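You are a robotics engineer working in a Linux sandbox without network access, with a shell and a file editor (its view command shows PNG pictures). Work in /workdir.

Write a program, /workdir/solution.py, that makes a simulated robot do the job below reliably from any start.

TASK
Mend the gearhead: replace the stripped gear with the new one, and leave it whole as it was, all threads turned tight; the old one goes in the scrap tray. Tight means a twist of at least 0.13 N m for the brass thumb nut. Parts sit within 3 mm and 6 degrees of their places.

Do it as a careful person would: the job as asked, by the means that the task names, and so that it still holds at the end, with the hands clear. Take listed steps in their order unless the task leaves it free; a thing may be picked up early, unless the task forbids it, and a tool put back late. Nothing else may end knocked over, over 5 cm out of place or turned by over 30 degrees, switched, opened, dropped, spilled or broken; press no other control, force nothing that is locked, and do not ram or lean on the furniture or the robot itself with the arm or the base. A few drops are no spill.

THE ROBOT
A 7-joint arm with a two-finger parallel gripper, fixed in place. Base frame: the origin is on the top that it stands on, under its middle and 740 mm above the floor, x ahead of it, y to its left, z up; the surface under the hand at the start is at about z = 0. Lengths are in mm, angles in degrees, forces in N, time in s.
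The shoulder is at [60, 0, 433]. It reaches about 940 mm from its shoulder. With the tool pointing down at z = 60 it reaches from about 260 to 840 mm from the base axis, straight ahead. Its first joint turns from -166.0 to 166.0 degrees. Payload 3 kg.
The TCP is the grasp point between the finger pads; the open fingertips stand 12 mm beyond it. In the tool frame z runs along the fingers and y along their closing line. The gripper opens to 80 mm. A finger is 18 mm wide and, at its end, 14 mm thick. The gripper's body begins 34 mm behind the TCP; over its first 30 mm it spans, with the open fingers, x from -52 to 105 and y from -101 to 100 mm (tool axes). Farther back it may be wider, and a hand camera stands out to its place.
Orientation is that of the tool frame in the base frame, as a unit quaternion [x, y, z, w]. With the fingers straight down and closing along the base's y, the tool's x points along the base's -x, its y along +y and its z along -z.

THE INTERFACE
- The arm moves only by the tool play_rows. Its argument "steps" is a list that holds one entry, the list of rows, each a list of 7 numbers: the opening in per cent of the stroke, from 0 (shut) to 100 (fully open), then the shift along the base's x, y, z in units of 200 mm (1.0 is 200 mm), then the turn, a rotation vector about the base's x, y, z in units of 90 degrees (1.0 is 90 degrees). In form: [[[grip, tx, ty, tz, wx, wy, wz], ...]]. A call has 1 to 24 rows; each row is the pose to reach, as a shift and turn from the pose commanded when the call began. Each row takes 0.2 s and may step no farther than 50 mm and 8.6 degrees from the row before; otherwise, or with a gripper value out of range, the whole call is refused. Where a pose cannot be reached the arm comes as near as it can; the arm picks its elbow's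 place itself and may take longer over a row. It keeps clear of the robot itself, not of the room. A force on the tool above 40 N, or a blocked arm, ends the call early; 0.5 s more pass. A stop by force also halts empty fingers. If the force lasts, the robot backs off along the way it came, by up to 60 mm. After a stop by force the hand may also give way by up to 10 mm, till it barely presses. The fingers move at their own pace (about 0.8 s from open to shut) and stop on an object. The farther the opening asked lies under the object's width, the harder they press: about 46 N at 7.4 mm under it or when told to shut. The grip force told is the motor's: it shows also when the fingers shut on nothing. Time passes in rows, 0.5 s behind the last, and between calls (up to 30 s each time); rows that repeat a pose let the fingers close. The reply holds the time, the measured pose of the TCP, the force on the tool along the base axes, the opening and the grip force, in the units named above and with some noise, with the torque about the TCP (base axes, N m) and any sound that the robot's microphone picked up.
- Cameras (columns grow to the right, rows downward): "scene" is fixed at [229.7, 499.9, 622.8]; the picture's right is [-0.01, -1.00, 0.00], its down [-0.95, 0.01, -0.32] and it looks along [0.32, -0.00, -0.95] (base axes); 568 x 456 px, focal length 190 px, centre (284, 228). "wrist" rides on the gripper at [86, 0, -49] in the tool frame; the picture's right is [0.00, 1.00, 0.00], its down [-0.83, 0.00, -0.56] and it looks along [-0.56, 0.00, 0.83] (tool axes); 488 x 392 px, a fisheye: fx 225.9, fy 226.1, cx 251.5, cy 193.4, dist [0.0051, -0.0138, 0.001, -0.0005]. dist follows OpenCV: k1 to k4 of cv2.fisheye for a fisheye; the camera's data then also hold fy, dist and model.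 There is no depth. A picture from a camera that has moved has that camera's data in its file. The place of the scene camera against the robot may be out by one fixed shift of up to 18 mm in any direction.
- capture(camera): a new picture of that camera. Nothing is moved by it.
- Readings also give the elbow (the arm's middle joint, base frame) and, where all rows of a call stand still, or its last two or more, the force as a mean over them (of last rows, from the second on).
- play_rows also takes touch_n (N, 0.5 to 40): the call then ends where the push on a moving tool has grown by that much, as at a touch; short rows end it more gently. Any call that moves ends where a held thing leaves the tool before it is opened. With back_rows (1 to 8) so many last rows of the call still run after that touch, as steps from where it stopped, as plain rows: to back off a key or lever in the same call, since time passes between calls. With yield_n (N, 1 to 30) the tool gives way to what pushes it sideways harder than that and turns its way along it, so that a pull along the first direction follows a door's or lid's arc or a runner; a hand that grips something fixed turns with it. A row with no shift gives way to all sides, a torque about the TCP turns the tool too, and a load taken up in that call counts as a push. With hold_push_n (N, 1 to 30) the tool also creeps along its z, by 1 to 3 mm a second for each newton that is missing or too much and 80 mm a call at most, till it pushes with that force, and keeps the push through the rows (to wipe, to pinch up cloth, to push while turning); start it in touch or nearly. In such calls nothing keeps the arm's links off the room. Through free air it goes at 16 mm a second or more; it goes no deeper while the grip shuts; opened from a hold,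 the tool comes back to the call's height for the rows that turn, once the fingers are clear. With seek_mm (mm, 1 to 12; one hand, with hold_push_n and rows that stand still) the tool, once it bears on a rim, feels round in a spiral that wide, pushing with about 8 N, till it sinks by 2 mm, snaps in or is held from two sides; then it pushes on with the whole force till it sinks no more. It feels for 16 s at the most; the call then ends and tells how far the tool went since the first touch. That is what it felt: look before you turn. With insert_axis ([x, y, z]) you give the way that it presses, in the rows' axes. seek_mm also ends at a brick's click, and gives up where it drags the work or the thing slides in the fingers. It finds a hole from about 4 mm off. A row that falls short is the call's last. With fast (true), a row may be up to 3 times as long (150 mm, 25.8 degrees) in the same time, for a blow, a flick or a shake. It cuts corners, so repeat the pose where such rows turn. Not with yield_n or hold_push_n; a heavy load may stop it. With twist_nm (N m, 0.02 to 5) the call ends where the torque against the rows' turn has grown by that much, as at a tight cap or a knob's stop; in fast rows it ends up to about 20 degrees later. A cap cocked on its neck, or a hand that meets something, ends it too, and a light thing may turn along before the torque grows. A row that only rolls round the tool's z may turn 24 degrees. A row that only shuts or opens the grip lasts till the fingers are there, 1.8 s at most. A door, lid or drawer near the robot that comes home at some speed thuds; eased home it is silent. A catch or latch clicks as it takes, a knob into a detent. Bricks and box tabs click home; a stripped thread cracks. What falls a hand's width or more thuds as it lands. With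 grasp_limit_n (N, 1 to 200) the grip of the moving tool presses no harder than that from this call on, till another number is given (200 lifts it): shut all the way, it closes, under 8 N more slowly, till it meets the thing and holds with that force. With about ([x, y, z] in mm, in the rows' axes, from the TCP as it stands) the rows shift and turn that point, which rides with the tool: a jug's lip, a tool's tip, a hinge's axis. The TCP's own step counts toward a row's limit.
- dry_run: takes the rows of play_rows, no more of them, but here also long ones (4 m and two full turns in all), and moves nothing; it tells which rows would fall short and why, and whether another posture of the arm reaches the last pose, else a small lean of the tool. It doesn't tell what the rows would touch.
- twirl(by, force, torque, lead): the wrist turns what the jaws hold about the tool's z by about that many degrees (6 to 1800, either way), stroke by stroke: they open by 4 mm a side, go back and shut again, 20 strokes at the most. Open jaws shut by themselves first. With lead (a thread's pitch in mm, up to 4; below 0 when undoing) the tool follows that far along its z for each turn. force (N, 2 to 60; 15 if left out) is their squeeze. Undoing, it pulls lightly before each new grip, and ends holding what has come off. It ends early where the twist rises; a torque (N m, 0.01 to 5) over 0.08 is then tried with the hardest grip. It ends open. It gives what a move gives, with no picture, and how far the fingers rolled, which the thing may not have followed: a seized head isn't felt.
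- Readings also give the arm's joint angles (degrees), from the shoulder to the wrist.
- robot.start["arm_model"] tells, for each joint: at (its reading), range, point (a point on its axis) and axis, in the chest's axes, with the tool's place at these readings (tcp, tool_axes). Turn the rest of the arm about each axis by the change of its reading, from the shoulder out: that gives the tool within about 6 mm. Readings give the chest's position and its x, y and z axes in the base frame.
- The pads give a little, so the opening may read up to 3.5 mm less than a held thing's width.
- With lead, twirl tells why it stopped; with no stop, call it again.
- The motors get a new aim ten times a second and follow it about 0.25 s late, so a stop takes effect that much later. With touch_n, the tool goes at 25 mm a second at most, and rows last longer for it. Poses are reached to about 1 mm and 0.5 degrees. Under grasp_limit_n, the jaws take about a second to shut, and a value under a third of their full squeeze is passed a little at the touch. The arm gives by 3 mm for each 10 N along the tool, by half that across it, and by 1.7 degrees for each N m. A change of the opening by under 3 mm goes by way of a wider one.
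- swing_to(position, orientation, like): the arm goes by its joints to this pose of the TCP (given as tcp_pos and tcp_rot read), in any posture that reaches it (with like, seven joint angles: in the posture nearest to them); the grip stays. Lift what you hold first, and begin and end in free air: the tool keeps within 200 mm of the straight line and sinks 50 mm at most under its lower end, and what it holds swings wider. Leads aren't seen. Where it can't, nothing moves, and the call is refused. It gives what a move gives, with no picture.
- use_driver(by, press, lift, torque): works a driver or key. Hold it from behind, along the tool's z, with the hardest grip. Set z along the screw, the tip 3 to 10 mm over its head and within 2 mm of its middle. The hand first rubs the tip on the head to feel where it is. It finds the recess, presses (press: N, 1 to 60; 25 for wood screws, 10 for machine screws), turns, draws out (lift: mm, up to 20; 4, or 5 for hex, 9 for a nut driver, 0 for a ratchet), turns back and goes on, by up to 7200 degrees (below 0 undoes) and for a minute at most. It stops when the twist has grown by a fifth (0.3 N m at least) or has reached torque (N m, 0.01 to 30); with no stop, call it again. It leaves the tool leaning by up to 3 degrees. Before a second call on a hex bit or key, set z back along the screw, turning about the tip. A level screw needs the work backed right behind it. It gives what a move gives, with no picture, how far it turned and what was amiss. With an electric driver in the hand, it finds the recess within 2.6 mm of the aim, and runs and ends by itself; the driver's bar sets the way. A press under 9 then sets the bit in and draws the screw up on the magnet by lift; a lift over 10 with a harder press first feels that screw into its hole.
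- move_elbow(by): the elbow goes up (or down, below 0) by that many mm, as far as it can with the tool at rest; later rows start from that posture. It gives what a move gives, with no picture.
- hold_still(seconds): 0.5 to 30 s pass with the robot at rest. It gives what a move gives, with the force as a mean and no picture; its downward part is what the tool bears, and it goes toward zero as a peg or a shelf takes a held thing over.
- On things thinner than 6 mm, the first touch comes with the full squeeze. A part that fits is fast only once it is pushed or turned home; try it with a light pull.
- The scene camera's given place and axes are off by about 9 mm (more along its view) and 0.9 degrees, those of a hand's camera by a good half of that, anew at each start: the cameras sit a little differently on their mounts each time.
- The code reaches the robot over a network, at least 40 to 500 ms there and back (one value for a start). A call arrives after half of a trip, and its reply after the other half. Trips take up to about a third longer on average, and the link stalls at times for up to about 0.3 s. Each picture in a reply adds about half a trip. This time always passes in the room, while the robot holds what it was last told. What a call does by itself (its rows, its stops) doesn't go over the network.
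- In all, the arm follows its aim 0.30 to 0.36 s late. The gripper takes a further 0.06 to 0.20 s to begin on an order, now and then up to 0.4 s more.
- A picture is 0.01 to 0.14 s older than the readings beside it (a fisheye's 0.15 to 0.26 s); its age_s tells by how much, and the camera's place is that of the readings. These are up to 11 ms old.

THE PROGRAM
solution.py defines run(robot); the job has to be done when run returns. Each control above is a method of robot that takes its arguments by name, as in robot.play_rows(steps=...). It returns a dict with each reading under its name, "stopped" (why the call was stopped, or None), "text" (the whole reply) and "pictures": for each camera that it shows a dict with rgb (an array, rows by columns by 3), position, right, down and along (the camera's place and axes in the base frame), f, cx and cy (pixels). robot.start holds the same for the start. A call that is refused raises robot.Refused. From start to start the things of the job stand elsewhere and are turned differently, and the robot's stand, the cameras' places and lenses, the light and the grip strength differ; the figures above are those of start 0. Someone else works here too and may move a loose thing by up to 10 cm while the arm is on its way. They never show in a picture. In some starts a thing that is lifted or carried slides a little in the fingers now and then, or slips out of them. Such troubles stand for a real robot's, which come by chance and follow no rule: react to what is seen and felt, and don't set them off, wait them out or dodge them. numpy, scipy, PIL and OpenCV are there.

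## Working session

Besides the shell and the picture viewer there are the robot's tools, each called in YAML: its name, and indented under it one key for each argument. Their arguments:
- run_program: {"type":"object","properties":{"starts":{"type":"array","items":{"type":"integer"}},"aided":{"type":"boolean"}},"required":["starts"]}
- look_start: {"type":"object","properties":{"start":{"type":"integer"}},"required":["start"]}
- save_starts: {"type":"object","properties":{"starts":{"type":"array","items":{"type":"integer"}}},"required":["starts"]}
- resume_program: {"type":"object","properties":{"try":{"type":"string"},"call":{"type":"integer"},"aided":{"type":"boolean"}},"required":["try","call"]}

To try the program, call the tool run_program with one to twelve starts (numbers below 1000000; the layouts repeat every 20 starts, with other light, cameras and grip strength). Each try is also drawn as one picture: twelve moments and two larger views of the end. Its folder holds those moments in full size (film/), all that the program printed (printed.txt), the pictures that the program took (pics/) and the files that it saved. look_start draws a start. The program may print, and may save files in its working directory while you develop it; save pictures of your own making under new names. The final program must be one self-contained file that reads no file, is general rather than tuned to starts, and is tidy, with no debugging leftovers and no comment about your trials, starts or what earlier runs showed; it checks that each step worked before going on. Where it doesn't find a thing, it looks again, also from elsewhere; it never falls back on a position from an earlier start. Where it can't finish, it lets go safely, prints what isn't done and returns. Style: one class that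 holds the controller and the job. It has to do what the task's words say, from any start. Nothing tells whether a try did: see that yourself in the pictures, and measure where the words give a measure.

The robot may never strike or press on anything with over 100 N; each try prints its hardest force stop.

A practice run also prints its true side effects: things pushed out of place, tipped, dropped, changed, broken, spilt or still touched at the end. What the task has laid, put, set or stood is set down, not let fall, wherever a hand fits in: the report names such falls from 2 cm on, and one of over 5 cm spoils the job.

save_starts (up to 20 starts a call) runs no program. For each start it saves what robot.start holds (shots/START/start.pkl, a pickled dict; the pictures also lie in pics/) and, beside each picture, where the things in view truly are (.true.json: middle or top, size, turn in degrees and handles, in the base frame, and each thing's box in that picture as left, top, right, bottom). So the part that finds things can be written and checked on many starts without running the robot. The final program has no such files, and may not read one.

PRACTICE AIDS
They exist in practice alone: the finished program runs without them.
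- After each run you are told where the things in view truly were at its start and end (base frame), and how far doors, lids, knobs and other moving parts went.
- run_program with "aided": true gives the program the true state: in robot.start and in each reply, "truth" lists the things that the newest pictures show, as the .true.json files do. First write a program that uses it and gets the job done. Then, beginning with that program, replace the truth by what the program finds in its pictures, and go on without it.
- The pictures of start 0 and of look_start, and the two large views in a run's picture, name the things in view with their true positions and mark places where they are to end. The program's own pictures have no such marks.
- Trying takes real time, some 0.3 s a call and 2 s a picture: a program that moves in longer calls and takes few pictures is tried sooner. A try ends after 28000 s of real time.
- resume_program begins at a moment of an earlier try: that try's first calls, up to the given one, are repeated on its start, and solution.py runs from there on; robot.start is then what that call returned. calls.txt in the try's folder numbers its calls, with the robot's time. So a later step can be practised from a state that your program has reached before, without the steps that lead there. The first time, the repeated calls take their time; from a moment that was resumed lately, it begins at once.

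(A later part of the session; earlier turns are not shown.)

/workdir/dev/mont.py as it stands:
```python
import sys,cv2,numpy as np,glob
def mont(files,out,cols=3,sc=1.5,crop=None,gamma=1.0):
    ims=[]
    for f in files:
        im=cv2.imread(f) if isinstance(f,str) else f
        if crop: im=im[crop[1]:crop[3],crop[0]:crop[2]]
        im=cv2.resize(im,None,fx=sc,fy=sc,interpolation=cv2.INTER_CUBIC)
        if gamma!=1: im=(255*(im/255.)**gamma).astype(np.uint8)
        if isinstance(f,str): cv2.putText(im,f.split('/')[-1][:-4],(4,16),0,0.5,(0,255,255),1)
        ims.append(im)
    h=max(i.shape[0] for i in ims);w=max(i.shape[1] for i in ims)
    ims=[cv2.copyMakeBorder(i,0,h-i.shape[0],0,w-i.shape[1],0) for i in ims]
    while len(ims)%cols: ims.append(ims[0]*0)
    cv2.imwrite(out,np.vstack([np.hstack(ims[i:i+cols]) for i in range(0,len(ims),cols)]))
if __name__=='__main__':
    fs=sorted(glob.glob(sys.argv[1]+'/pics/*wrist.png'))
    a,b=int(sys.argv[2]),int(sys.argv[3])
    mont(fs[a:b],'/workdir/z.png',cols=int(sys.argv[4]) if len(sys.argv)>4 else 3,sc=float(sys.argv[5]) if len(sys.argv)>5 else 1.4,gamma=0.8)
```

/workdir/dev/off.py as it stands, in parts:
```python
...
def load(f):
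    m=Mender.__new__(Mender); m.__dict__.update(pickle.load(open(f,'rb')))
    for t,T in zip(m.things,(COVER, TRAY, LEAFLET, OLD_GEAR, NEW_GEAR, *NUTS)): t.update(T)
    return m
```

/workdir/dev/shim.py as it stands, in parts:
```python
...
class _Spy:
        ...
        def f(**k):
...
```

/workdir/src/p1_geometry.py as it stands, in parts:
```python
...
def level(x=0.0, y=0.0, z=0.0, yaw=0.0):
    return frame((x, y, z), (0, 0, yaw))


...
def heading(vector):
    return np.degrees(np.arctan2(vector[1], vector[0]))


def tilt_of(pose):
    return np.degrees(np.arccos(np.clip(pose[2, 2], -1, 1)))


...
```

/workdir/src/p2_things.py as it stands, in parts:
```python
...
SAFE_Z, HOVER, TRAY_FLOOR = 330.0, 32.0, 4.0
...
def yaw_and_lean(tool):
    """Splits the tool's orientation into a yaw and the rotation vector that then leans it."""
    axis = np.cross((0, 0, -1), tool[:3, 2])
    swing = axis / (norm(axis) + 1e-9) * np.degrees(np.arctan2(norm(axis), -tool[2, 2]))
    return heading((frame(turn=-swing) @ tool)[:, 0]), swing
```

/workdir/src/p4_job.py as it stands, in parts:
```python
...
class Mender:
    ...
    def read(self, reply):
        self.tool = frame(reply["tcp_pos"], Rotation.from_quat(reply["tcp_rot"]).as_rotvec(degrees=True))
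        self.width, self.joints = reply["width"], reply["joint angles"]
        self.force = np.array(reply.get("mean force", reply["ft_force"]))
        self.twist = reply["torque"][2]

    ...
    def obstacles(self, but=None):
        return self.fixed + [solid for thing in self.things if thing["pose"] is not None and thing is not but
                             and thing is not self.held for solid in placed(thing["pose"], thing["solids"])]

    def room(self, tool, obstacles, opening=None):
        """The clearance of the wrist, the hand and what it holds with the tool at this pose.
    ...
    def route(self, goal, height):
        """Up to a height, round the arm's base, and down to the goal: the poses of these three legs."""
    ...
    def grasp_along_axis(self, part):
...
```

```bash
cd /workdir && cat src/p3_vision.py; cat dev/off.py dev/shim.py build.sh final.sh
```

```text
# ---------------------------------------------------------------- pictures

def camera_pose(view, mount=None):
    """The camera's pose, corrected for the way it sits on its mount."""
    mount = view["mount"] if mount is None else mount
    return view["given"] @ frame(mount[:3], mount[3:])


def project(view, points, camera=None):
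    """Where points lie in the picture."""
    camera = camera_pose(view) if camera is None else camera
    local = (points - camera[:3, 3]) @ camera[:3, :3]
    if view.get("model") == "fisheye":
        radius = np.hypot(local[..., 0], local[..., 1]) + 1e-9
        angle = np.arctan2(radius, local[..., 2])
        scale = angle * np.polyval([*view["dist"][::-1], 1], np.minimum(angle, 1.5) ** 2) / radius
    else:
        scale = 1 / np.maximum(local[..., 2], 1e-3)
    return local[..., :2] * scale[..., None] * (view["f"], view.get("fy", view["f"])) + (view["cx"], view["cy"])


def pick(image, pixels):
    pixels = np.clip(pixels, -9, 9999).astype(np.float32)
    return cv2.remap(image, pixels.reshape(len(pixels), -1, 2), None, cv2.INTER_LINEAR).reshape(pixels.shape[:-1])


def make_view(picture, mount, tint=None, around=(0, 0, 0), reach=800):
    """A picture with its cues: brightness and colours, all taken against those of the table."""
    view = dict(picture, mount=mount, given=np.eye(4), blockers=[], fingers=[])
    left, _, right = np.linalg.svd(np.array([picture["right"], picture["down"], picture["along"]], float).T)
    view["given"][:3, :3], view["given"][:3, 3] = left @ right, picture["position"]
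    rgb = np.asarray(picture["rgb"], np.float32)
    view["linear"] = (rgb / 255) ** 2.2
    lit = cv2.blur(rgb.max(axis=2), (3, 3)) > 9
    view["inside"] = cv2.erode(cv2.morphologyEx(lit.astype(np.float32), cv2.MORPH_CLOSE, np.ones((25, 25))),
                               np.ones((7, 7)), borderValue=0)
    view["open"] = view["inside"].copy()
    if view.get("model") == "fisheye":
        view["open"][int(view["cy"] + 0.27 * view["f"]):] = 0
    red, green, blue = np.log(cv2.GaussianBlur(rgb, (0, 0), 0.7) + 4).transpose(2, 0, 1)
    colours = (red + green) / 2 - blue, red - green
    ground = project(view, grid_round(around, reach, 8))
    ground = ground[pick(view["open"], ground) > 0.9].round().astype(int)[:, ::-1].T
    samples = np.stack([image[tuple(ground)] for image in (green, *colours)], axis=1)
    if tint is None:
        tint = table_tint(samples[samples[:, 0] > np.log(45), 1:], colour_cast(view, colours))
    table = samples[norm(samples[:, 1:] - tint, axis=1) < 0.025, 0]
    bright = green - np.float32(np.median(table if len(table) > 20 else green))
    yellow, red = colours[0] - np.float32(tint[0]), colours[1] - np.float32(tint[1])
    view.update(tint=tint, bright=bright, red=red.clip(0, 1),
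                brass=ramp(yellow, 0.09, 0.26) * ramp(red, 0.6, 0.4) * ramp(red, -0.08, -0.02),
                grey=ramp(np.hypot(yellow, red), 0.12, 0.06) * ramp(bright, 0.35, 0.2),
                cream=ramp(yellow + red / 2, 0.015, 0.1) * ramp(yellow, 0.3, 0.2) * ramp(red, -0.03, 0.0),
                plain=(ramp(np.hypot(yellow, red), 0.06, 0.035)
                       * ramp(cv2.morphologyEx(bright, cv2.MORPH_GRADIENT, np.ones((3, 3))), 0.11, 0.06)),
                paper=ramp(bright, 0.0, 0.2) * ramp(yellow, 0.015, 0.045) * ramp(yellow, 0.3, 0.2))
    view["bare"] = view["plain"] * ramp(np.abs(bright), 0.5, 0.35)
    return view


def colour_cast(view, colours):
    """A rough guess at the colours of grey things; the hand's camera sees the hand's own white body."""
    if view.get("model") != "fisheye":
        return np.zeros(2)
    top, bottom = (int(view["cy"] + share * view["f"]) for share in (0.74, 0.84))
    left = int(view["cx"]) - 40
    return np.array([np.median(image[top:bottom, left:left + 80]) for image in colours]) - (0.05, 0)


def table_tint(samples, cast):
    """The commonest colour among the samples that are nearly grey."""
    grey = samples[(np.abs(samples - cast) < (0.2, 0.15)).all(axis=1)]
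    return max([cast, *grey[::len(grey) // 100 + 1]], key=lambda mode: (norm(grey - mode, axis=1) < 0.02).sum())


def ramp(value, low, high):
    return np.clip((value - low) / (high - low), 0, 1)


def grid_round(centre, reach, step):
    offsets = np.arange(-reach, reach + step / 2, step)
    return np.stack(np.meshgrid(offsets, offsets, [0.0]), axis=-1)[:, :, 0] + centre


def below(pose):
    """The point of the table under a pose."""
    return pose[:3, 3] * (1, 1, 0)


def layer(views, cue, points):
    """The cue's mean at these points over the views that show them, and the number of those views."""
    total = count = 0
    for view in views:
        pixels = project(view, points)
        shown = (pick(view["open"], pixels) > 0.9) & ~hidden(points, camera_pose(view)[:3, 3], view["blockers"])
        total, count = total + pick(view[cue], pixels) * shown, count + shown
    return (total / np.maximum(count, 1)).astype(np.float32), count


def search(views, marks, centre, reach, step, yaws=(0,), most=1):
    """The best matches of the marks at a centre's height and round it, as (score, level pose), the best first."""
    margin = int(max(norm(np.vstack(mark[1:3])[:, :2], axis=1).max() for mark in marks) / step) + 2
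    grid = grid_round(centre, (int(reach / step) + margin) * step, step)
    size = len(grid) - 2 * margin
    layers = {}

    def mean(cue, points):
        total = np.zeros((size, size), np.float32)
        for x, y, z in points:
            if (cue, z) not in layers:
                layers[cue, z] = layer(views, cue, grid + (0, 0, z))[0]
            column, row = margin + round(x / step), margin + round(y / step)
            total += layers[cue, z][row:row + size, column:column + size]
        return total / max(len(points), 1)

    best, best_yaw = np.zeros((size, size), np.float32), np.zeros((size, size))
    for yaw in yaws:
        score, turn = 1, level(yaw=yaw)
        for cue, on, off, low, high in marks:
            contrast = (mean(cue, apply(turn, on)) - mean(cue, apply(turn, off)) - low) / (high - low)
            score = score * np.tanh(1.5 * contrast.clip(min=0))
        best_yaw[score > best] = yaw
        best = np.maximum(best, score)
    grid, matches = grid[margin:-margin, margin:-margin], []
    for _ in range(most):
        at = np.unravel_index(best.argmax(), best.shape)
        matches.append((float(best[at]), level(*grid[at], best_yaw[at])))
        best[norm(grid - grid[at], axis=-1) < margin * step] = 0
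    return matches


def visible_edges(view, thing, pose):
    """The thing's edges, in its own frame, that this view should show."""
    eye, points = camera_pose(view)[:3, 3], apply(pose, thing["edges"][:, :3])
    blocked = hidden(points, eye, view["blockers"] + view["fingers"] + placed(pose, thing["bumps"]))
    return thing["edges"][~blocked & (pick(view["inside"], project(view, points)) > 0.9)]


def nearest_edges(view, edges, pose, reach):
    """For each edge point: the picture's edge found across it within reach pixels, its normal, its distance."""
    pixels = project(view, apply(pose, edges[:, :3]))
    along = project(view, apply(pose, edges[:, :3] + 0.1 * edges[:, 3:])) - pixels
    along /= norm(along, axis=1, keepdims=True) + 1e-12
    across = along[:, ::-1] * (-1, 1)
    steps = np.arange(-reach - 1, reach + 1.01, 0.25)
    probes = pixels[:, None] + steps[:, None] * across[:, None]
    profile = sum(np.stack([pick(channel, probes + side * along[:, None]) for channel in cv2.split(view["linear"])],
                           axis=-1) for side in (-1, 0, 1)) / 3
    slope, steps = norm(profile[:, 8:] - profile[:, :-8], axis=2), steps[4:-4]
    peaks = np.zeros(slope.shape, bool)
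    peaks[:, 1:-1] = (slope[:, 1:-1] >= slope[:, 2:]) & (slope[:, 1:-1] > slope[:, :-2])
    contrast = slope / (norm(profile[:, 4:-4], axis=2) + 0.01)
    merit = peaks * (contrast > 0.1) * np.sqrt(slope) * np.exp(-0.5 * (steps / reach) ** 2)
    chosen = merit.argmax(axis=1)
    weights = (slope - 0.8 * slope[np.arange(len(slope)), chosen][:, None]).clip(min=0)
    weights *= np.abs(steps - steps[chosen][:, None]) < 1.3
    offset = (weights @ steps) / (weights.sum(axis=1) + 1e-12)
    offset[merit.max(axis=1) <= 0] = np.inf
    return pixels + offset.clip(-99, 99)[:, None] * across, across, offset


def fit(views, thing, pose, free, reaches=(4, 2, 2), calibrate=False, seen_at=None):
    """Moves a pose along the free ones of its six axes till the thing's edges lie on those of the pictures.

    Gives the share of the edges that do so, and the pose. To calibrate, the hand camera's mount is moved too;
    seen_at then holds the pose that each view by itself suggests.
    """
    mount, count = views[0]["mount"], len(free)
    weights = np.r_[np.full(count, 0.03), (0.05, 0.05, 0.05, 0.4, 0.4, 0.4) if calibrate else []]

    def moved(values):
        step = np.zeros(6)
        step[list(free)] = values[:count]
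        return pose @ frame(step[:3], step[3:]), values[count:] if calibrate else None

    def misfit(values):
        trial, trial_mount = moved(values)
        return np.concatenate([((project(view, apply(trial, points), camera_pose(view, trial_mount)) - pixels)
                                * across).sum(axis=1) for view, points, pixels, across in pairs] + [weights * values])

    for reach in (*reaches, None):
        pairs, offsets = [], [np.array([np.inf])]
        for view, seen in zip(views, seen_at or [pose] * len(views)):
            edges = visible_edges(view, thing, seen)
            if len(edges):
                pixels, across, offset = nearest_edges(view, edges, seen, reach or 2)
                found = np.isfinite(offset)
                pairs.append((view, edges[found, :3], pixels[found], across[found]))
                offsets.append(offset)
        if reach is None or not pairs:
            return float(np.exp(-0.5 * (np.concatenate(offsets) / 0.7) ** 2).mean()), pose
        start = np.r_[np.zeros(count), mount if calibrate else []]
        pose, new_mount = moved(least_squares(misfit, start + 1e-3, loss="soft_l1" if seen_at else "cauchy",
                                              f_scale=reach / 6, max_nfev=30 if seen_at else 12, x_scale="jac").x)
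        seen_at = None
        if calibrate:
            mount[:] = new_mount


def fit_askew(views, thing, guess):
    """Like fit, for a thing that may lie at a tilt: its marks give the poses from which the edges are fitted."""
    def merit(values):
        pose, total = guess @ pivot @ frame(values[:3], values[3:]) @ inv(pivot), 0.0
        for view, camera in zip(views, cameras):
            pixels = project(view, apply(pose, points), camera)
            for (cue, on, off, low, high), first in zip(thing["marks"], firsts):
                seen = pick(view[cue], pixels[first:first + len(on) + len(off)])
                total += np.tanh((seen[:len(on)].mean() - seen[len(on):].mean() - low) / (high - low) / 2)
        return total

    marks = [np.vstack(mark[1:3]) for mark in thing["marks"]]
    points, firsts = np.vstack(marks), np.cumsum([0, *map(len, marks)])
    pivot, cameras = frame(marks[0].mean(axis=0)), [camera_pose(view) for view in views]
    rough = ranked(climb(merit, (0, 0, z, *turn), (6, 6, 6, 8, 8, 8), 2) for z in (0, 20) for turn in ring(22, 0, 6))
    return ranked(fit(views, thing, guess @ pivot @ frame(values[:3], values[3:]) @ inv(pivot), range(6), (8, 5, 3, 2))
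                  for _, values in rough[:4])[0]


def resting(part, middle, floor, tilt, azimuth=0.0):
    """The pose of a round part that lies on a floor at this tilt, its widest drum's middle over a given place."""
    pose = level(yaw=azimuth) @ lean(tilt)
    lowest = apply(pose, part["points"])[:, 2].min()
    return shifted(pose, np.r_[middle[:2] - middle_of(part, pose)[:2], floor - lowest])


def middle_of(part, pose):
    return apply(pose, part["middle"])


def patch(view, part, middle, spare):
    """The lines of sight round a place, with the part's hue and the brightness that the picture has on them."""
    camera = camera_pose(view)
    eye = camera[:3, 3]
    sight = (middle - eye) / norm(middle - eye)
    right = np.cross(camera[:3, 1], sight)
    right /= norm(right)
    offsets = np.linspace(-1, 1, 64) * (part["size"] + spare)
    points = lattice(offsets, offsets, [0])
    points = middle + points[norm(points, axis=1) <= offsets[-1]] @ np.array([right, np.cross(sight, right), sight])
    pixels = project(view, points, camera)
    shown = ((pick(view["inside"], pixels) > 0.9) & ~hidden(points - 2 * part["size"] * sight, eye, view["blockers"])
             & ~hidden(points + 0.1 * (points - eye), eye, view["fingers"]))
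    return eye, (points - eye)[shown], pick(view[part["hue"]], pixels)[shown], pick(view["bright"], pixels)[shown]


def faces(part, pose, eye, rays):
    """Which face of a round part each ray meets: 0 none, 1 the bore, then an end and a side for each drum."""
    (ex, ey, ez), (dx, dy, dz) = apply(inv(pose), eye), (rays @ pose[:3, :3] + 1e-9).T
    flat, dot = dx * dx + dy * dy, ex * dx + ey * dy
    nearest, face = np.full(len(rays), np.inf), np.zeros(len(rays), int)
    for index, (radius, bottom, top) in enumerate(part["drums"]):
        half = np.sqrt((dot * dot - flat * (ex * ex + ey * ey - radius ** 2)).clip(min=0))
        ends = (bottom - ez) / dz, (top - ez) / dz
        end, side = np.minimum(*ends), (-dot - half) / flat
        enter = np.maximum(end, side)
        hit = (enter < np.minimum(np.maximum(*ends), (half - dot) / flat)) & (enter < nearest)
        bore = np.hypot(ex + enter * dx, ey + enter * dy) < BORE
        nearest[hit], face[hit] = enter[hit], np.where(bore, 1, 2 + 2 * index + (side > end))[hit]
    return face


def likeness(patches, part, pose):
    """How much of the patches' hue and shading a round part at this pose accounts for, from 0 to 1."""
    total = 0.0
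    for eye, rays, hue, bright in patches:
        face = faces(part, pose, eye, rays)
        if 0 < np.count_nonzero(face) < len(face):
            outline = (face > 0) - np.mean(face > 0)
            total += 2 * max(outline @ hue, 0) ** 2 / (outline @ outline * (hue.var() + 0.002) * len(hue))
            shade = np.bincount(face, bright - bright.mean()) ** 2 / np.maximum(np.bincount(face), 1)
            total += shade.sum() / ((bright.var() + 0.001) * len(bright))
    return total / (3 * len(patches))


def climb(merit, values, steps, halvings):
    """Pattern search. Gives the greatest merit found and its values."""
    values, steps = np.array(values, float), np.diag(np.array(steps, float))
    best = merit(values)
    for _ in range(halvings + 1):
        for _ in range(12):
            before = best
            for step in (*steps, *-steps):
                trial = merit(values + step)
                if trial > best:
                    best, values = trial, values + step
            if best == before:
                break
        steps = steps / 2
    return best, values


def track(views, part, pose, axes=(0, 1)):
    """Shifts a round part along these base axes to where it is seen. Gives its likeness and pose there."""
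    patches, axes = [patch(view, part, middle_of(part, pose), 7) for view in views], np.eye(3)[list(axes)]
    score, shift = climb(lambda by: likeness(patches, part, shifted(pose, by @ axes)), [0] * len(axes),
                         [2] * len(axes), 4)
    return score, shifted(pose, shift @ axes)


def measure_resting(views, part, middle, floor):
    """Tries each way in which a round part can lie near this place. Gives the best one's likeness and pose."""
    def merit(values):
        x, y, tilt, azimuth = values
        return likeness(patches, part, resting(part, np.array([x, y]), floor, tilt, azimuth))

    middle = np.r_[middle[:2], floor] + part["middle"]
    patches = [patch(view, part, middle, 14) for view in views]
    _, middle[:2] = climb(lambda place: merit((*place, 0, 0)), middle[:2], (4, 4), 1)
    patches = [patch(view, part, middle, 7) for view in views]
    results = []
    for tilt in part["rests"]:
        if tilt % 180 == 0:
            score, place = climb(lambda place: merit((*place, tilt, 0)), middle[:2], (2, 2), 3)
            results.append((score + 0.015 * (tilt == 0), (*place, tilt, 0)))
            continue
        rough = [climb(lambda place: merit((*place, tilt, azimuth)), middle[:2], (2, 2), 0) + (azimuth,)
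                 for azimuth in range(0, 360, 30)]
        for _, place, azimuth in ranked(rough)[:2]:
            score, (x, y, azimuth) = climb(lambda values: merit((*values[:2], tilt, values[2])),
                                           (*place, azimuth), (1, 1, 10), 2)
            results.append((score, (x, y, tilt, azimuth)))
    score, (x, y, tilt, azimuth) = max(results)
    return score, resting(part, np.array([x, y]), floor, tilt, azimuth)


def measure_leaning(views, part, middle):
    """The likeness and pose of a round part near this place, whatever it may lean on."""
    def posed(values):
        return level(*values[:3], values[4]) @ lean(values[3]) @ frame(np.negative(part["middle"]))

    def merit(values):
        return likeness(patches, part, posed(values))

    patches = [patch(view, part, middle, 16) for view in views]
    rough = ranked(climb(merit, (*middle, tilt, azimuth), (3, 3, 5, 15, 20), 0)
                   for tilt in (30, 90, 150) for azimuth in range(0, 360, 60))
    patches = [patch(view, part, rough[0][1][:3], 7) for view in views]
    score, values = ranked(climb(merit, values, (1.5, 1.5, 2, 8, 10), 2) for _, values in rough[:4])[0]
    return score, posed(values)


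def right_way_round(views, gear, pose):
    """A gear's outline is the same either way up; its pinion is the end that shows twelve teeth."""
    evidence = 0.0
    for view in views:
        eye = apply(inv(pose), camera_pose(view)[:3, 3])
        for end in (-1, 1):
            flank = [(ring(8.6, end * z, 96), ring(1, 0, 96)) for z in (8, 11, 14)]
            for points, normal in flank + [(ring(8.2, end * 17, 96), (0, 0, end))]:
                points = points + gear["middle"]
                sight = (eye - points) / norm(eye - points, axis=1, keepdims=True)
                shown = ((sight * normal).sum(axis=1) > 0.4) & ~hidden(points + 3 * sight, eye, gear["solids"][1:2])
                bright = pick(view["bright"], project(view, apply(pose, points)))
                ripple = np.abs(bright - (np.roll(bright, 4) + np.roll(bright, -4)) / 2).clip(max=0.15)
                evidence += end * (ripple - 0.056)[shown & np.roll(shown, 4) & np.roll(shown, -4)].sum()
    return upside_down(gear, pose) if evidence > 0 else pose


def upside_down(gear, pose):
    return pose @ frame(2 * np.array(gear["middle"]), (180, 0, 0))
import glob,pickle,sys
src=''.join(open(f).read() for f in sorted(glob.glob('/workdir/src/p[1-4]_*.py')))
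exec(compile(src,'src','exec'))
np.set_printoptions(precision=2,suppress=True,linewidth=200)
DBG=[]
def LOG(*a): print(*a)
def load(f):
    m=Mender.__new__(Mender); m.__dict__.update(pickle.load(open(f,'rb')))
    for t,T in zip(m.things,(COVER, TRAY, LEAFLET, OLD_GEAR, NEW_GEAR, *NUTS)): t.update(T)
    return m


# ---- development shim
import pickle, time, traceback
_LOG=open('log.txt','w'); _S={'t':0,'n':0,'pic':0}; _P=[]
np.set_printoptions(precision=2,suppress=True,linewidth=250)
_KEY={'thumb nut':'thumb','cover':'gearhead cover','new gear':'new gear','stripped gear':'stripped gear'}
DROPS=None
def LOG(*a):
    if a[0]=='STEP':
        pickle.dump({k:v for k,v in _S['m'].__dict__.items() if k not in('robot','attempt','troubles','first_pictures')},open('state_%d.pkl'%_S['n'],'wb'))
    if a[0]=='locate' and _S.get('truth'):
        c=[t for t in _S['truth'] if 'centre' in t and _KEY[a[1]] in t['name']]
        if c: t=min(c,key=lambda t:norm(np.array(t['centre'])-a[3])); a=(*a,'TRUE',t['centre'],t['tilt'],t['yaw'])
    print('[%d %.0fs p%d]'%(_S['n'],_S['t'],_S['pic']-1),*['%.3f'%x if isinstance(x,(float,np.floating)) else x for x in a],file=_LOG,flush=True)
class _Spy:
    def __init__(s,r): s._r=r; s.start=r.start; s.Refused=r.Refused; s.calls=open('trace.txt','w')
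    def __getattr__(s,n):
        def f(**k):
            m=_S.get('m'); drop=False
            if DROPS and n=='play_rows' and m.held:
                if _S.get('carry') is not m.hold_seen and _S.get('fresh',True): _S['left']=DROPS(m.held['name']); _S['fresh']=False
                rows=k['steps'][0]
                if 'hold_push_n' not in k and 'grasp_limit_n' not in k and np.abs(np.array(rows)[:,1:]).max()>0.01:
                    if _S['left']<len(rows):
                        j=_S['left']; k=dict(steps=[rows[:j]+[[min(100,(m.width+12)/.8),*r[1:]] for r in (rows+rows[-1:]*3)[j:j+3]]]); drop=True
                    _S['left']-=len(rows)
            elif m and not m.held: _S['fresh']=True
            o=getattr(s._r,n)(**k); _S['n']+=1
            if drop:
                LOG('DROP',m.held['name'],apply(inv(m.head),o['tcp_pos']).round()); _S['fresh']=True
                o=s._r.play_rows(steps=[[[0,0,0,0,0,0,0]]*3]); _S['n']+=1
            if o.get('truth'): _S['truth']=o['truth']
            if o.get('time_s'): _S['t']=o['time_s']
            if n=='capture':
                m=_S['m']; _S['pic']+=1
                _P.append(dict(pic=o['pictures'][k['camera']],tool=m.tool,width=m.width,mount=m.mount.copy(),tint=m.tint,head=m.head,hold=m.hold,held=m.held and m.held['name'],truth=o.get('truth')))
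                tr=[(t['name'][:11],t['centre'],t['tilt']) for t in o.get('truth') or [] if 'centre' in t and norm(np.array(t['centre'])-m.tool[:3,3])<190 and any(w in t['name'] for w in('gear','nut'))]
                print(_S['n'],'pic',_S['pic']-1,tr,file=s.calls,flush=True)
            elif 'tcp_pos' in o:
                T=frame(o['tcp_pos'],Rotation.from_quat(o['tcp_rot']).as_rotvec(degrees=True)); y,w=yaw_and_lean(T)
                print(_S['n'],n[:5],len(k['steps'][0]) if 'steps' in k else '',{a:b for a,b in k.items() if a!='steps'} or '','t',o['time_s'],o['tcp_pos'],'yaw %.1f'%y,w[:2].round(1),'F',o.get('mean force',o['ft_force']),'Tz',o['torque'][2],'w',o['width'],o['gripper_force'],'j',[round(x) for x in o['joint angles']],(o['stopped'] or '')[:90],''.join(l for l in o['text'].split('\n') if l.startswith(('sound','heard'))),file=s.calls,flush=True)
                m=_S.get('m')
                if m and m.held and o.get('truth'):
                    key=_KEY[m.held['name']]
                    c=[(apply(inv(T),t['centre']),t['tilt']) for t in o['truth'] if 'centre' in t and key in t['name']]
                    if c:
                        c=min(c,key=lambda e:norm(e[0])); last=_S.get('inhand')
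                        if not last or last[2] is not m.held or norm(last[0]-c[0])>1.6 or abs(last[1]-c[1])>1.5:
                            _S['inhand']=(*c,m.held); LOG('  TRUE in hand',m.held['name'],c[0].round(1),c[1])
                elif m and not m.held: _S['inhand']=None
                extra=set(o)-_S.setdefault('keys',set())
                if extra: _S['keys']|=extra; print('   newkeys',{a:str(o[a])[:200] for a in extra if _S['n']>1 and a not in('truth','pictures')},file=s.calls,flush=True)
            return o
        return f
def run(robot):
    m=_S['m']=Mender(_Spy(robot)); t0=time.time()
    try: (globals().get('HOOK') or Mender.run)(m)
    except Exception: traceback.print_exc()
    finally: pickle.dump(_P,open('log.pkl','wb')); print('sim %.0f s, real %.0f s, cpu %.0f'%(_S['t'],time.time()-t0,time.process_time()))
#!/bin/sh
cd /workdir; cat src/p1_*.py src/p2_*.py src/p3_*.py src/p4_*.py dev/shim.py $1 > solution.py; python3 -m py_compile solution.py
#!/bin/sh
cd /workdir; cat src/p1_*.py src/p2_*.py src/p3_*.py src/p4_*.py | grep -v '^ *LOG(.*)$' > solution.py; python3 -m py_compile solution.py
```

```bash
cd /workdir && ls runs/038_start201 runs/038_start210; tail -25 runs/038_start201/log.txt | cut -c1-200; echo; cat runs/038_start210/log.txt | cut -c1-200 | tail -70
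```

```text
runs/038_start201:
calls.txt
film.png
log.pkl
log.txt
printed.txt
solution.py
state_0.pkl
state_114.pkl
state_12.pkl
state_161.pkl
state_168.pkl
state_174.pkl
state_175.pkl
state_180.pkl
state_185.pkl
state_41.pkl
state_69.pkl
state_86.pkl
trace.txt

runs/038_start210:
calls.txt
film.png
log.txt
printed.txt
solution.py
state_0.pkl
state_110.pkl
state_12.pkl
state_125.pkl
state_165.pkl
state_186.pkl
state_212.pkl
state_258.pkl
state_307.pkl
state_322.pkl
state_355.pkl
state_362.pkl
state_371.pkl
state_384.pkl
state_39.pkl
state_394.pkl
state_404.pkl
state_66.pkl
state_84.pkl
trace.txt
[149 385s p32] slide new gear [-0.37  0.    0.5 ] [-0.   4.5 -0. ]
[153 390s p32] seat 34.696 [ 0.  -0.8 -0.6]
[154 397s p32] seek -0.194 [ 0.24 -0.12 -0.2 ]
[155 398s p32] seat -0.194 [ 0.  -0.4  0.7]
[161 408s p34]   at home 0.567 [-0.25 -0.12  0.  ]
[161 408s p34]   results [(0.49, 0), (0.61, 0), (0.53, 168)]
[161 408s p34] locate new gear 0.607 [269.51 443.79  98.  ] 0.000
[161 408s p34] STEP put the cover back
[165 419s p36] locate cover 0.940 [ 92.01 416.75  -0.26] 0.268
[167 424s p37] sighting cover 0.118 [ 92.28 415.74  -0.25] [ 0.27 -1.01  0.  ]
[167 424s p37] TROUBLE the cover is not where it was
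[168 427s p37] STEP put the cover back
[173 434s p39] locate cover 0.930 [ -1.78 386.89  -0.1 ] 0.154
[173 434s p39] TROUBLE there is no clear way for the hand
[174 437s p39] STEP put the cover back
[174 437s p39] TROUBLE there is no clear way for the hand
[175 440s p39] STEP put the cover back
[179 447s p41] locate cover 0.954 [ -1.98 386.91  -0.  ] 0.184
[179 447s p41] TROUBLE there is no clear way for the hand
[180 451s p41] STEP put the cover back
[184 457s p43] locate cover 0.956 [ -1.89 386.92  -0.03] 0.230
[184 457s p43] TROUBLE there is no clear way for the hand
[185 461s p43] STEP put the cover back
[190 469s p45] locate cover 0.952 [ -1.83 386.88   0.11] 0.268
[190 469s p45] TROUBLE there is no clear way for the hand

[263 736s p61] locate thumb nut 0.841 [180.22 578.75   0.  ] 0.000
[265 741s p62] sighting thumb nut 0.803 [179.84 578.5    0.  ] [-0.38 -0.25  0.  ]
[274 763s p64] slide thumb nut [-0.25  0.    0.  ] [-0.  -1.5  0. ]
[278 771s p64] seat 3.400 [0.2 1.  0.7]
[279 777s p64] seek -0.903 [ 0.84  0.34 -0.9 ]
[280 779s p64] seat -0.903 [0.2 0.5 2.5]
[293 841s p64] snug 9 0.020 -79.469
[300 853s p64] tighten True [0.16, 0.23, 0.25, 0.42]
[307 864s p66]   at home 0.652 [1.02 1.11 0.5 ]
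[307 864s p66]   results [(0.64, 0), (0.69, 0), (0.57, 2)]
[307 864s p66] locate thumb nut 0.692 [296.82 484.66 141.  ] 0.000
[307 864s p66] STEP tighten the second thumb nut
[311 875s p68]   results [(0.84, 0)]
[311 875s p68] locate thumb nut 0.836 [-14.65 535.39   0.  ] 0.000
[313 879s p69] sighting thumb nut 0.869 [-14.77 535.39   0.  ] [-0.12  0.    0.  ]
[320 893s p70] TROUBLE the thumb nut has left the fingers
[322 899s p70] STEP tighten the second thumb nut
[327 907s p72]   at home 0.133 [0.06 3.37 1.25]
[327 907s p72]   results [(0.16, 90), (0.17, 0), (0.11, 124)]
[327 907s p72] locate thumb nut 0.173 [246.16 372.79 141.  ] 0.000
[330 917s p73]   results [(0.33, 90), (0.29, 92)]
[330 917s p73] locate thumb nut 0.334 [319.13 367.42  19.8 ] 90.000
[332 922s p74]   results [(0.11, 90), (0.17, 152)]
[332 922s p74] locate thumb nut 0.171 [289.42 371.38 177.81] 152.000
[338 936s p77]   at home 0.161 [ 1.17 10.48  1.75]
[338 936s p77]   results [(0.13, 0), (0.2, 0), (0.27, 54)]
[338 936s p77] locate thumb nut 0.266 [269.24 409.46 153.01] 54.000
[340 946s p78]   results [(0.34, 90), (0.32, 53)]
[340 946s p78] locate thumb nut 0.342 [236.35 356.22  19.8 ] 90.000
[345 961s p80]   results [(0.62, 90), (0.57, 90)]
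[345 961s p80] locate thumb nut 0.620 [ 41.31 592.07   9.8 ] 90.000
[345 961s p80] stand_up (np.float64(-140.0), array([ 12.86, -15.32,   0.  ])) 19.600 50.000 61.041
[347 970s p81] sighting thumb nut 0.790 [ 40.81 592.07   9.8 ] [-0.5  0.   0. ]
[353 986s p82] TROUBLE the thumb nut has left the fingers
[355 991s p82] STEP tighten the second thumb nut
[359 998s p84]   results [(0.61, 90), (0.56, 86)]
[359 998s p84] locate thumb nut 0.609 [142.96 577.89   9.8 ] 90.000
[359 998s p84] stand_up (np.float64(-160.00000000000003), array([  6.84, -18.79,   0.  ])) 19.600 50.000 46.107
[361 1006s p85] sighting thumb nut 0.275 [149.21 580.14   9.8 ] [6.25 2.25 0.  ]
[361 1006s p85] TROUBLE the thumb nut is not where it was
[362 1010s p85] STEP tighten the second thumb nut
[368 1023s p87]   results [(0.57, 90), (0.55, 82)]
[368 1023s p87] locate thumb nut 0.572 [143.13 577.77   9.8 ] 90.000
[368 1023s p87] stand_up (np.float64(-160.00000000000003), array([  6.84, -18.79,   0.  ])) 19.600 50.000 46.107
[370 1029s p88] sighting thumb nut 0.282 [152.01 581.02   9.8 ] [8.88 3.25 0.  ]
[370 1029s p88] TROUBLE the thumb nut is not where it was
[371 1033s p88] STEP tighten the second thumb nut
[376 1043s p90]   results [(0.57, 90), (0.54, 107)]
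[376 1043s p90] locate thumb nut 0.573 [143.8  578.15   9.8 ] 90.000
[376 1043s p90] stand_up (np.float64(19.999999999999968), array([ 3.42, -9.4 ,  0.  ])) 19.600 10.000 29.886
[381 1058s p91] sighting thumb nut 0.690 [143.43 578.4    9.8 ] [-0.38  0.25  0.  ]
[383 1063s p91] TROUBLE the fingers met something on their way to the thumb nut
[384 1066s p91] STEP tighten the second thumb nut
[388 1072s p93]   results [(0.64, 90), (0.6, 88)]
[388 1072s p93] locate thumb nut 0.636 [142.8  578.28   9.8 ] 90.000
[388 1072s p93] stand_up (np.float64(19.999999999999964), array([ 12.83, -35.24,   0.  ])) 19.600 37.500 58.378
[391 1081s p94] sighting thumb nut 0.618 [143.05 578.66   9.8 ] [0.25 0.38 0.  ]
[393 1086s p94] TROUBLE the fingers met something on their way to the thumb nut
[394 1089s p94] STEP tighten the second thumb nut
[398 1095s p96]   results [(0.62, 90), (0.59, 88)]
[398 1095s p96] locate thumb nut 0.620 [142.93 578.54   9.8 ] 90.000
[398 1095s p96] stand_up (np.float64(-70.00000000000004), array([-42.29, -15.39,  -0.  ])) 24.000 0.000 25.828
[401 1106s p97] sighting thumb nut 0.631 [142.93 577.54   9.8 ] [ 0. -1.  0.]
[403 1111s p97] TROUBLE the fingers met something on their way to the thumb nut
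[404 1114s p97] STEP tighten the second thumb nut
[408 1121s p99]   results [(0.58, 90), (0.57, 124)]
[408 1121s p99] locate thumb nut 0.581 [143.58 577.94   9.8 ] 90.000
[408 1121s p99] stand_up (np.float64(-160.00000000000003), array([  6.84, -18.79,   0.  ])) 19.600 50.000 46.107
[410 1128s p100] sighting thumb nut 0.267 [147.58 580.06   9.8 ] [4.   2.12 0.  ]
[412 1132s p100] TROUBLE the fingers met something on their way to the thumb nut
```

```bash
cd /workdir && cat > dev/t30.py <<'E'
import sys; sys.path.insert(0,'dev')
exec(open('dev/off.py').read())
m=load('runs/038_start201/state_174.pkl')
print('tool',m.tool[:3,3],yaw_and_lean(m.tool),m.joints)
c=m.cover; print(c['pose'][:3,3],heading(c['pose'][:,0]),tilt_of(c['pose']), 'head',m.head[:3,3],heading(m.head[:,0]))
print('failed',[(f[:3,3],yaw_and_lean(f)[0]) for f in m.failed])
m.failed=[]
g=m.grasp_along_axis(c); print(g[:3,3],yaw_and_lean(g), m.room(g,m.obstacles(c),46))
goal=g@level(z=-HOVER); m.opening=46
ob,ot=m.obstacles(),m.obstacles(c)
print('here',m.room(m.tool,ob),'there',m.room(goal,ot))
for h in (0,90,150,200,240,280,330,380):
    up,ac,dn=m.route(goal,h)
    print(h,[round(m.room(p,ob)) for p in up],[round(m.room(p,ob)) for p in ac],[round(m.room(p,ot)) for p in dn])
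print([ (i,round(m.room(dn[0],[s]))) for i,s in enumerate(ob) if m.room(dn[0],[s])<40])
E
python3 dev/t30.py
```

```text
tool [ 33.9 370.3 200.8] (np.float64(-21.31672300440973), array([0.02, 0.11, 0.  ])) [81.8, 0.8, 12.2, 161.3, -0.1, 17.9, -64.7]
[ -1.78 386.89  -0.1 ] -108.88119958005043 0.154171059281468 head [269.65 429.91   0.  ] -89.96554050992461
failed [(array([ 85.66, 394.66,  49.25]), np.float64(-15.463156430272997)), (array([ -9.35, 365.16,  49.39]), np.float64(-18.881216765538387))]
[ -9.35 365.16  49.39] (np.float64(-18.881216765538387), array([-0.04, -0.15, -0.  ])) 3.2151021409066516
here 35.48120004088426 there 3.1528928856809983
0 [35] [35, 27, 19, 11, 3] [3]
90 [35] [35, 25, 14, 3] [3, 3]
150 [35] [35, 19, 3] [3, 3, 3, 3]
200 [35] [35, 19, 3] [3, 3, 3, 3, 3]
240 [35, 35, 35] [35, 19, 3] [3, 3, 3, 3, 3, 3, 3]
280 [35, 35, 35, 35] [35, 19, 3] [3, 3, 3, 3, 3, 3, 3, 3]
330 [35, 35, 35, 35, 35, 35] [35, 19, 3] [3, 3, 3, 3, 3, 3, 3, 3, 3, 3]
380 [35, 35, 35, 35, 35, 35, 35] [35, 19, 3] [3, 3, 3, 3, 3, 3, 3, 3, 3, 3, 3]
[(3, 3)]
```

View /workdir/runs/038_start210/film.png

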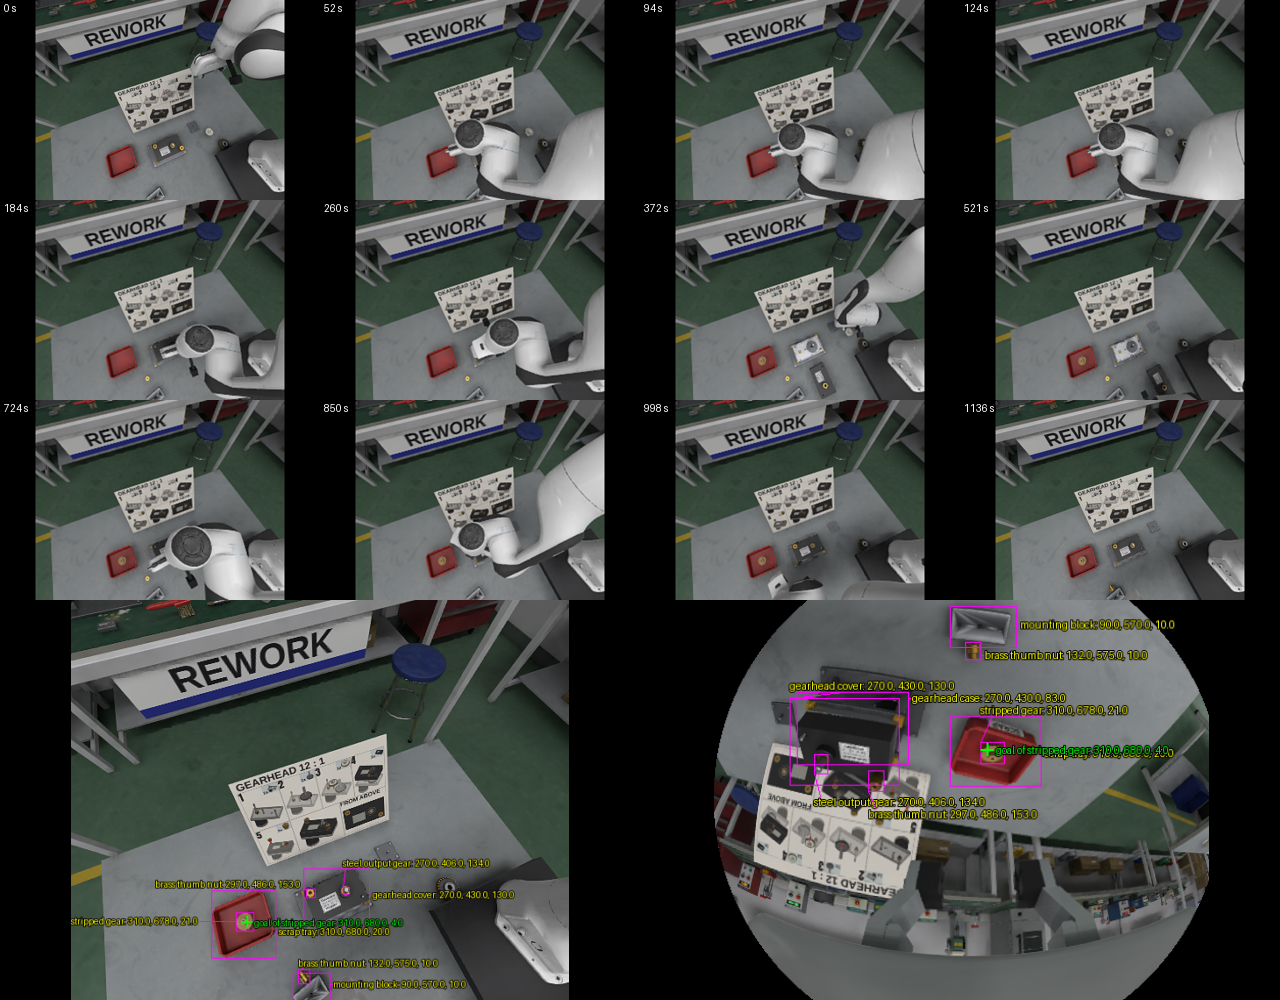

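```bash
cd /workdir && head -62 runs/038_start210/log.txt | cut -c1-170; ls shots | head -30; ls shots/0 shots/0/pics 2>/dev/null
```

```text
[0 0s p-1] STEP find the gearhead
[6 17s p2] calibrate 0.900 [-2.36  1.72 -6.74 -0.47 -1.22  0.63]
[12 35s p5] STEP take off the first thumb nut
[14 51s p6] sighting thumb nut 0.703 [296.37 485.21 141.  ] [-0.5  0.   0. ]
[35 140s p8] park [179.83 579.23   0.  ] 0 96
[37 145s p8] set_down 0.959
[39 149s p8] STEP take off the second thumb nut
[41 154s p9] sighting thumb nut 0.592 [242.17 373.   141.  ] [-0.62 -0.25  0.  ]
[62 241s p11] park [-15.17 534.23   0.  ] 0 96
[64 247s p11] set_down 1.054
[66 250s p11] STEP take off the cover
[69 260s p12] sighting cover 0.881 [269.11 428.79 106.  ] [-0.72 -0.44  0.  ]
[80 284s p14] park [104.83 414.23   0.  ] 0 89
[82 290s p14] set_down -0.649
[84 294s p14] STEP put the stripped gear in the scrap tray
[88 302s p16]   at home 0.574 [-0.37 -0.   -1.38]
[88 302s p16]   results [(0.5, 0), (0.61, 0), (0.53, 172)]
[88 302s p16] locate stripped gear 0.614 [269.71 442.36  98.  ] 0.000
[98 327s p18] tray [309.83 677.23]
[102 338s p19] set_down -0.345
[106 345s p20] tray [313.16 677.23]
[110 351s p22]   results [(0.76, 0)]
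[110 351s p22] locate stripped gear 0.760 [310.51 677.4    4.  ] 0.000
[110 351s p22] STEP fit the new gear
[114 363s p24]   results [(0.88, 0)]
[114 363s p24] locate new gear 0.883 [262.58 151.82   0.  ] 0.000
[114 363s p24] stand_up (np.float64(160.0), array([ 8.55, 23.49,  0.  ])) 44.400 25.000 29.852
[116 372s p25] sighting new gear 0.874 [261.95 152.2    0.  ] [-0.62  0.38  0.  ]
[123 394s p26] TROUBLE the new gear has left the fingers
[125 399s p26] STEP fit the new gear
[130 408s p28]   results [(0.65, 42), (0.6, 137)]
[130 408s p28] locate new gear 0.650 [-60.3  537.52  31.49] 138.000
[130 408s p28] stand_up (np.float64(5.0), array([  3.92, -44.83,   0.  ])) 44.400 -2.500 38.320
[132 418s p29] sighting new gear 0.786 [-60.67 538.02  31.49] [-0.38  0.5   0.  ]
[140 434s p31] park [-75.17 459.23   0.  ] 0 120
[142 440s p31] set_down 0.762
[148 449s p33]   results [(0.71, 90)]
[148 449s p33] locate new gear 0.705 [-61.53 466.2   22.2 ] 90.000
[148 449s p33] stand_up (np.float64(-149.99999999999997), array([ 10.  , -17.32,   0.  ])) 44.400 50.000 38.556
[151 462s p34] sighting new gear 0.623 [-60.53 466.82  22.2 ] [1.   0.62 0.  ]
[157 475s p35] TROUBLE there is no room for the new gear
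[161 487s p36] park [-45.17 429.23   0.  ] 0 120
[163 493s p36] set_down -0.513
[165 497s p36] STEP fit the new gear
[169 503s p38]   results [(0.71, 139)]
[169 503s p38] locate new gear 0.709 [-22.36 434.     5.9 ] 41.000
[169 503s p38] stand_up (np.float64(2.500000000000001), array([  0.55, -12.49,   0.  ])) 44.400 50.000 22.607
[171 512s p39] sighting new gear 0.650 [-21.48 434.5    5.9 ] [0.88 0.5  0.  ]
[178 527s p40] TROUBLE there is no room for the new gear
[182 542s p41] park [-45.17 429.23   0.  ] 0 120
[184 547s p41] set_down 0.423
[186 551s p41] STEP fit the new gear
[190 557s p43]   results [(0.84, 0)]
[190 557s p43] locate new gear 0.835 [-29.04 432.01   0.  ] 0.000
[192 561s p44] sighting new gear 0.744 [-29.04 431.63   0.  ] [ 0.   -0.38  0.  ]
[200 577s p46] slide new gear [ 0.    0.   -0.12] [ 0.    2.25 -0.  ]
[204 585s p46] seat 33.100 [ 0.7 -0.4  0.9]
[205 596s p46] seek -0.300 [-0.74 -0.13 -0.3 ]
[206 597s p46] seat -0.300 [ 1.5 -0.2  0.7]
[212 608s p48]   at home 0.646 [ 0.25 -0.5   0.  ]
[212 608s p48]   results [(0.57, 0), (0.69, 0), (0.6, 178)]
[212 608s p48] locate new gear 0.686 [269.34 442.48  98.  ] 0.000
0
1
10
100
101
102
103
104
105
106
107
108
109
11
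110
111
112
113
114
115
116
117
118
119
12
120
121
122
123
124
shots/0:
pics
start.pkl

shots/0/pics:
000_scene.json
000_scene.png
000_scene.true.json
000_wrist.json
000_wrist.png
000_wrist.true.json
```

```bash
cd /workdir && python3 - <<'E'
import json,glob
seen={}
for f in sorted(glob.glob('shots/*/pics/000_scene.true.json'))[:60]:
    d=json.load(open(f))
    d=d if isinstance(d,list) else d.get('things',d)
    for t in d:
        if isinstance(t,dict): seen.setdefault(t['name'],t)
for k,v in seen.items(): print(k,{a:b for a,b in v.items() if a not in('name','box','handles')})
E
ls -la runs/*/log.pkl | awk '{print $5,$9}'; cat dev/show.py
```

```text
steel output gear {'centre': [270.0, 457.0, 134.0], 'size': [54.0, 54.0, 84.0], 'yaw': -90.0, 'tilt': 0, 'foot_top_z': [93.0, 176.0]}
new gear {'centre': [509.0, 240.0, 17.0], 'size': [46.0, 46.0, 34.0], 'yaw': -29.0, 'tilt': 0, 'foot_top_z': [0.0, 34.0]}
gearhead cover {'centre': [270.0, 480.0, 130.0], 'size': [140.0, 80.0, 48.0], 'yaw': -90.0, 'tilt': 0, 'foot_top_z': [106.0, 154.0]}
brass thumb nut {'centre': [297.0, 536.0, 153.0], 'size': [20.0, 19.0, 24.0], 'yaw': -90.0, 'tilt': 0, 'foot_top_z': [141.0, 165.0]}
scrap tray {'top': [310.0, 730.0, 4.0], 'size': [124.0, 104.0], 'yaw': -90.0}
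gearhead case {'centre': [270.0, 480.0, 83.0], 'size': [140.0, 80.0, 140.0], 'yaw': -90.0, 'tilt': 0, 'foot_top_z': [13.0, 153.0]}
mounting block {'centre': [90.0, 620.0, 10.0], 'size': [80.0, 50.0, 20.0], 'yaw': -77.0, 'tilt': 0, 'foot_top_z': [0.0, 20.0]}
leaflet {'centre': [483.0, 536.0, 133.0], 'size': [420.0, 193.0, 265.0], 'yaw': -90.0, 'tilt': 0, 'foot_top_z': [0.0, 265.0]}
dirty worm wheel {'centre': [170.0, 110.0, 14.0], 'size': [62.0, 59.0, 28.0], 'yaw': -77.0, 'tilt': 0, 'foot_top_z': [0.0, 28.0]}
7485966 runs/003_start0/log.pkl
3455663 runs/004_start0/log.pkl
14601595 runs/005_start0/log.pkl
15178893 runs/006_start0/log.pkl
6767716 runs/007_start0/log.pkl
8063971 runs/008_start0/log.pkl
15553731 runs/009_start0/log.pkl
6162921 runs/010_start1/log.pkl
6163306 runs/010_start10/log.pkl
6163445 runs/010_start11/log.pkl
6163182 runs/010_start12/log.pkl
6163034 runs/010_start2/log.pkl
6163305 runs/010_start26/log.pkl
6163299 runs/010_start3/log.pkl
6163451 runs/010_start4/log.pkl
6163176 runs/010_start5/log.pkl
6163446 runs/010_start7/log.pkl
6163463 runs/010_start8/log.pkl
6163162 runs/010_start9/log.pkl
18436931 runs/011_start0/log.pkl
18436466 runs/012_start0/log.pkl
19013508 runs/012_start3/log.pkl
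30537338 runs/012_start4/log.pkl
25352859 runs/012_start5/log.pkl
5 runs/013_start4/log.pkl
33416480 runs/014_start0/log.pkl
5185625 runs/014_start1/log.pkl
31114408 runs/014_start10/log.pkl
24199184 runs/014_start11/log.pkl
16133303 runs/014_start12/log.pkl
14404234 runs/014_start13/log.pkl
19588000 runs/014_start14/log.pkl
27657979 runs/014_start2/log.pkl
4609590 runs/014_start3/log.pkl
22471677 runs/014_start7/log.pkl
28236774 runs/014_start8/log.pkl
5 runs/015_start3/log.pkl
5 runs/016_start0/log.pkl
5 runs/017_start0/log.pkl
5 runs/018_start0/log.pkl
3115149 runs/019_start0/log.pkl
8643079 runs/020_start1/log.pkl
28232935 runs/020_start11/log.pkl
31111224 runs/020_start13/log.pkl
8643188 runs/020_start15/log.pkl
35702697 runs/020_start16/log.pkl
28808428 runs/020_start18/log.pkl
28231658 runs/020_start19/log.pkl
29385534 runs/020_start2/log.pkl
36297903 runs/020_start3/log.pkl
8643079 runs/020_start7/log.pkl
15558860 runs/020_start9/log.pkl
5 runs/021_start3/log.pkl
21898067 runs/022_start21/log.pkl
31117058 runs/022_start23/log.pkl
29383346 runs/022_start27/log.pkl
29383819 runs/022_start29/log.pkl
32840794 runs/022_start32/log.pkl
27082407 runs/022_start46/log.pkl
29387241 runs/025_start20/log.pkl
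32269027 runs/025_start21/log.pkl
29387967 runs/025_start24/log.pkl
31115733 runs/025_start25/log.pkl
20168417 runs/025_start28/log.pkl
37454717 runs/025_start34/log.pkl
35151306 runs/025_start35/log.pkl
32269417 runs/025_start46/log.pkl
32268521 runs/025_start47/log.pkl
30540094 runs/027_start60/log.pkl
24177583 runs/027_start63/log.pkl
31693363 runs/027_start64/log.pkl
22471770 runs/027_start67/log.pkl
36303472 runs/027_start69/log.pkl
36303609 runs/027_start71/log.pkl
17283927 runs/027_start73/log.pkl
19015287 runs/027_start78/log.pkl
5 runs/031_start73/log.pkl
5 runs/032_start73/log.pkl
5 runs/033_start73/log.pkl
5 runs/034_start73/log.pkl
40332458 runs/035_start41/log.pkl
39755441 runs/035_start42/log.pkl
29384083 runs/035_start44/log.pkl
29387943 runs/035_start45/log.pkl
29384417 runs/035_start48/log.pkl
29387985 runs/035_start49/log.pkl
29385128 runs/035_start51/log.pkl
31112733 runs/035_start52/log.pkl
29387105 runs/035_start57/log.pkl
5 runs/035_start70/log.pkl
14977741 runs/037_start73/log.pkl
31032788 runs/038_start200/log.pkl
26434786 runs/038_start201/log.pkl
31032788 runs/038_start202/log.pkl
31607734 runs/038_start203/log.pkl
32182215 runs/038_start206/log.pkl
32182215 runs/038_start213/log.pkl
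29308892 runs/038_start214/log.pkl
29308892 runs/038_start215/log.pkl
29308892 runs/038_start216/log.pkl
29308892 runs/038_start219/log.pkl
import sys,pickle; sys.path.insert(0,'dev')
from mont import mont
import cv2
L=pickle.load(open(sys.argv[1]+'/log.pkl','rb'))
idx=[int(i) for i in sys.argv[2].split(',')]
ims=[]
for i in idx:
    im=L[i]['pic']['rgb'][...,::-1].copy(); cv2.putText(im,str(i)+' '+L[i].get('tag',''),(4,14),0,0.45,(0,255,255),1); ims.append(im)
mont(ims,'z.png',cols=int(sys.argv[3]),sc=float(sys.argv[4]),gamma=0.85)
```

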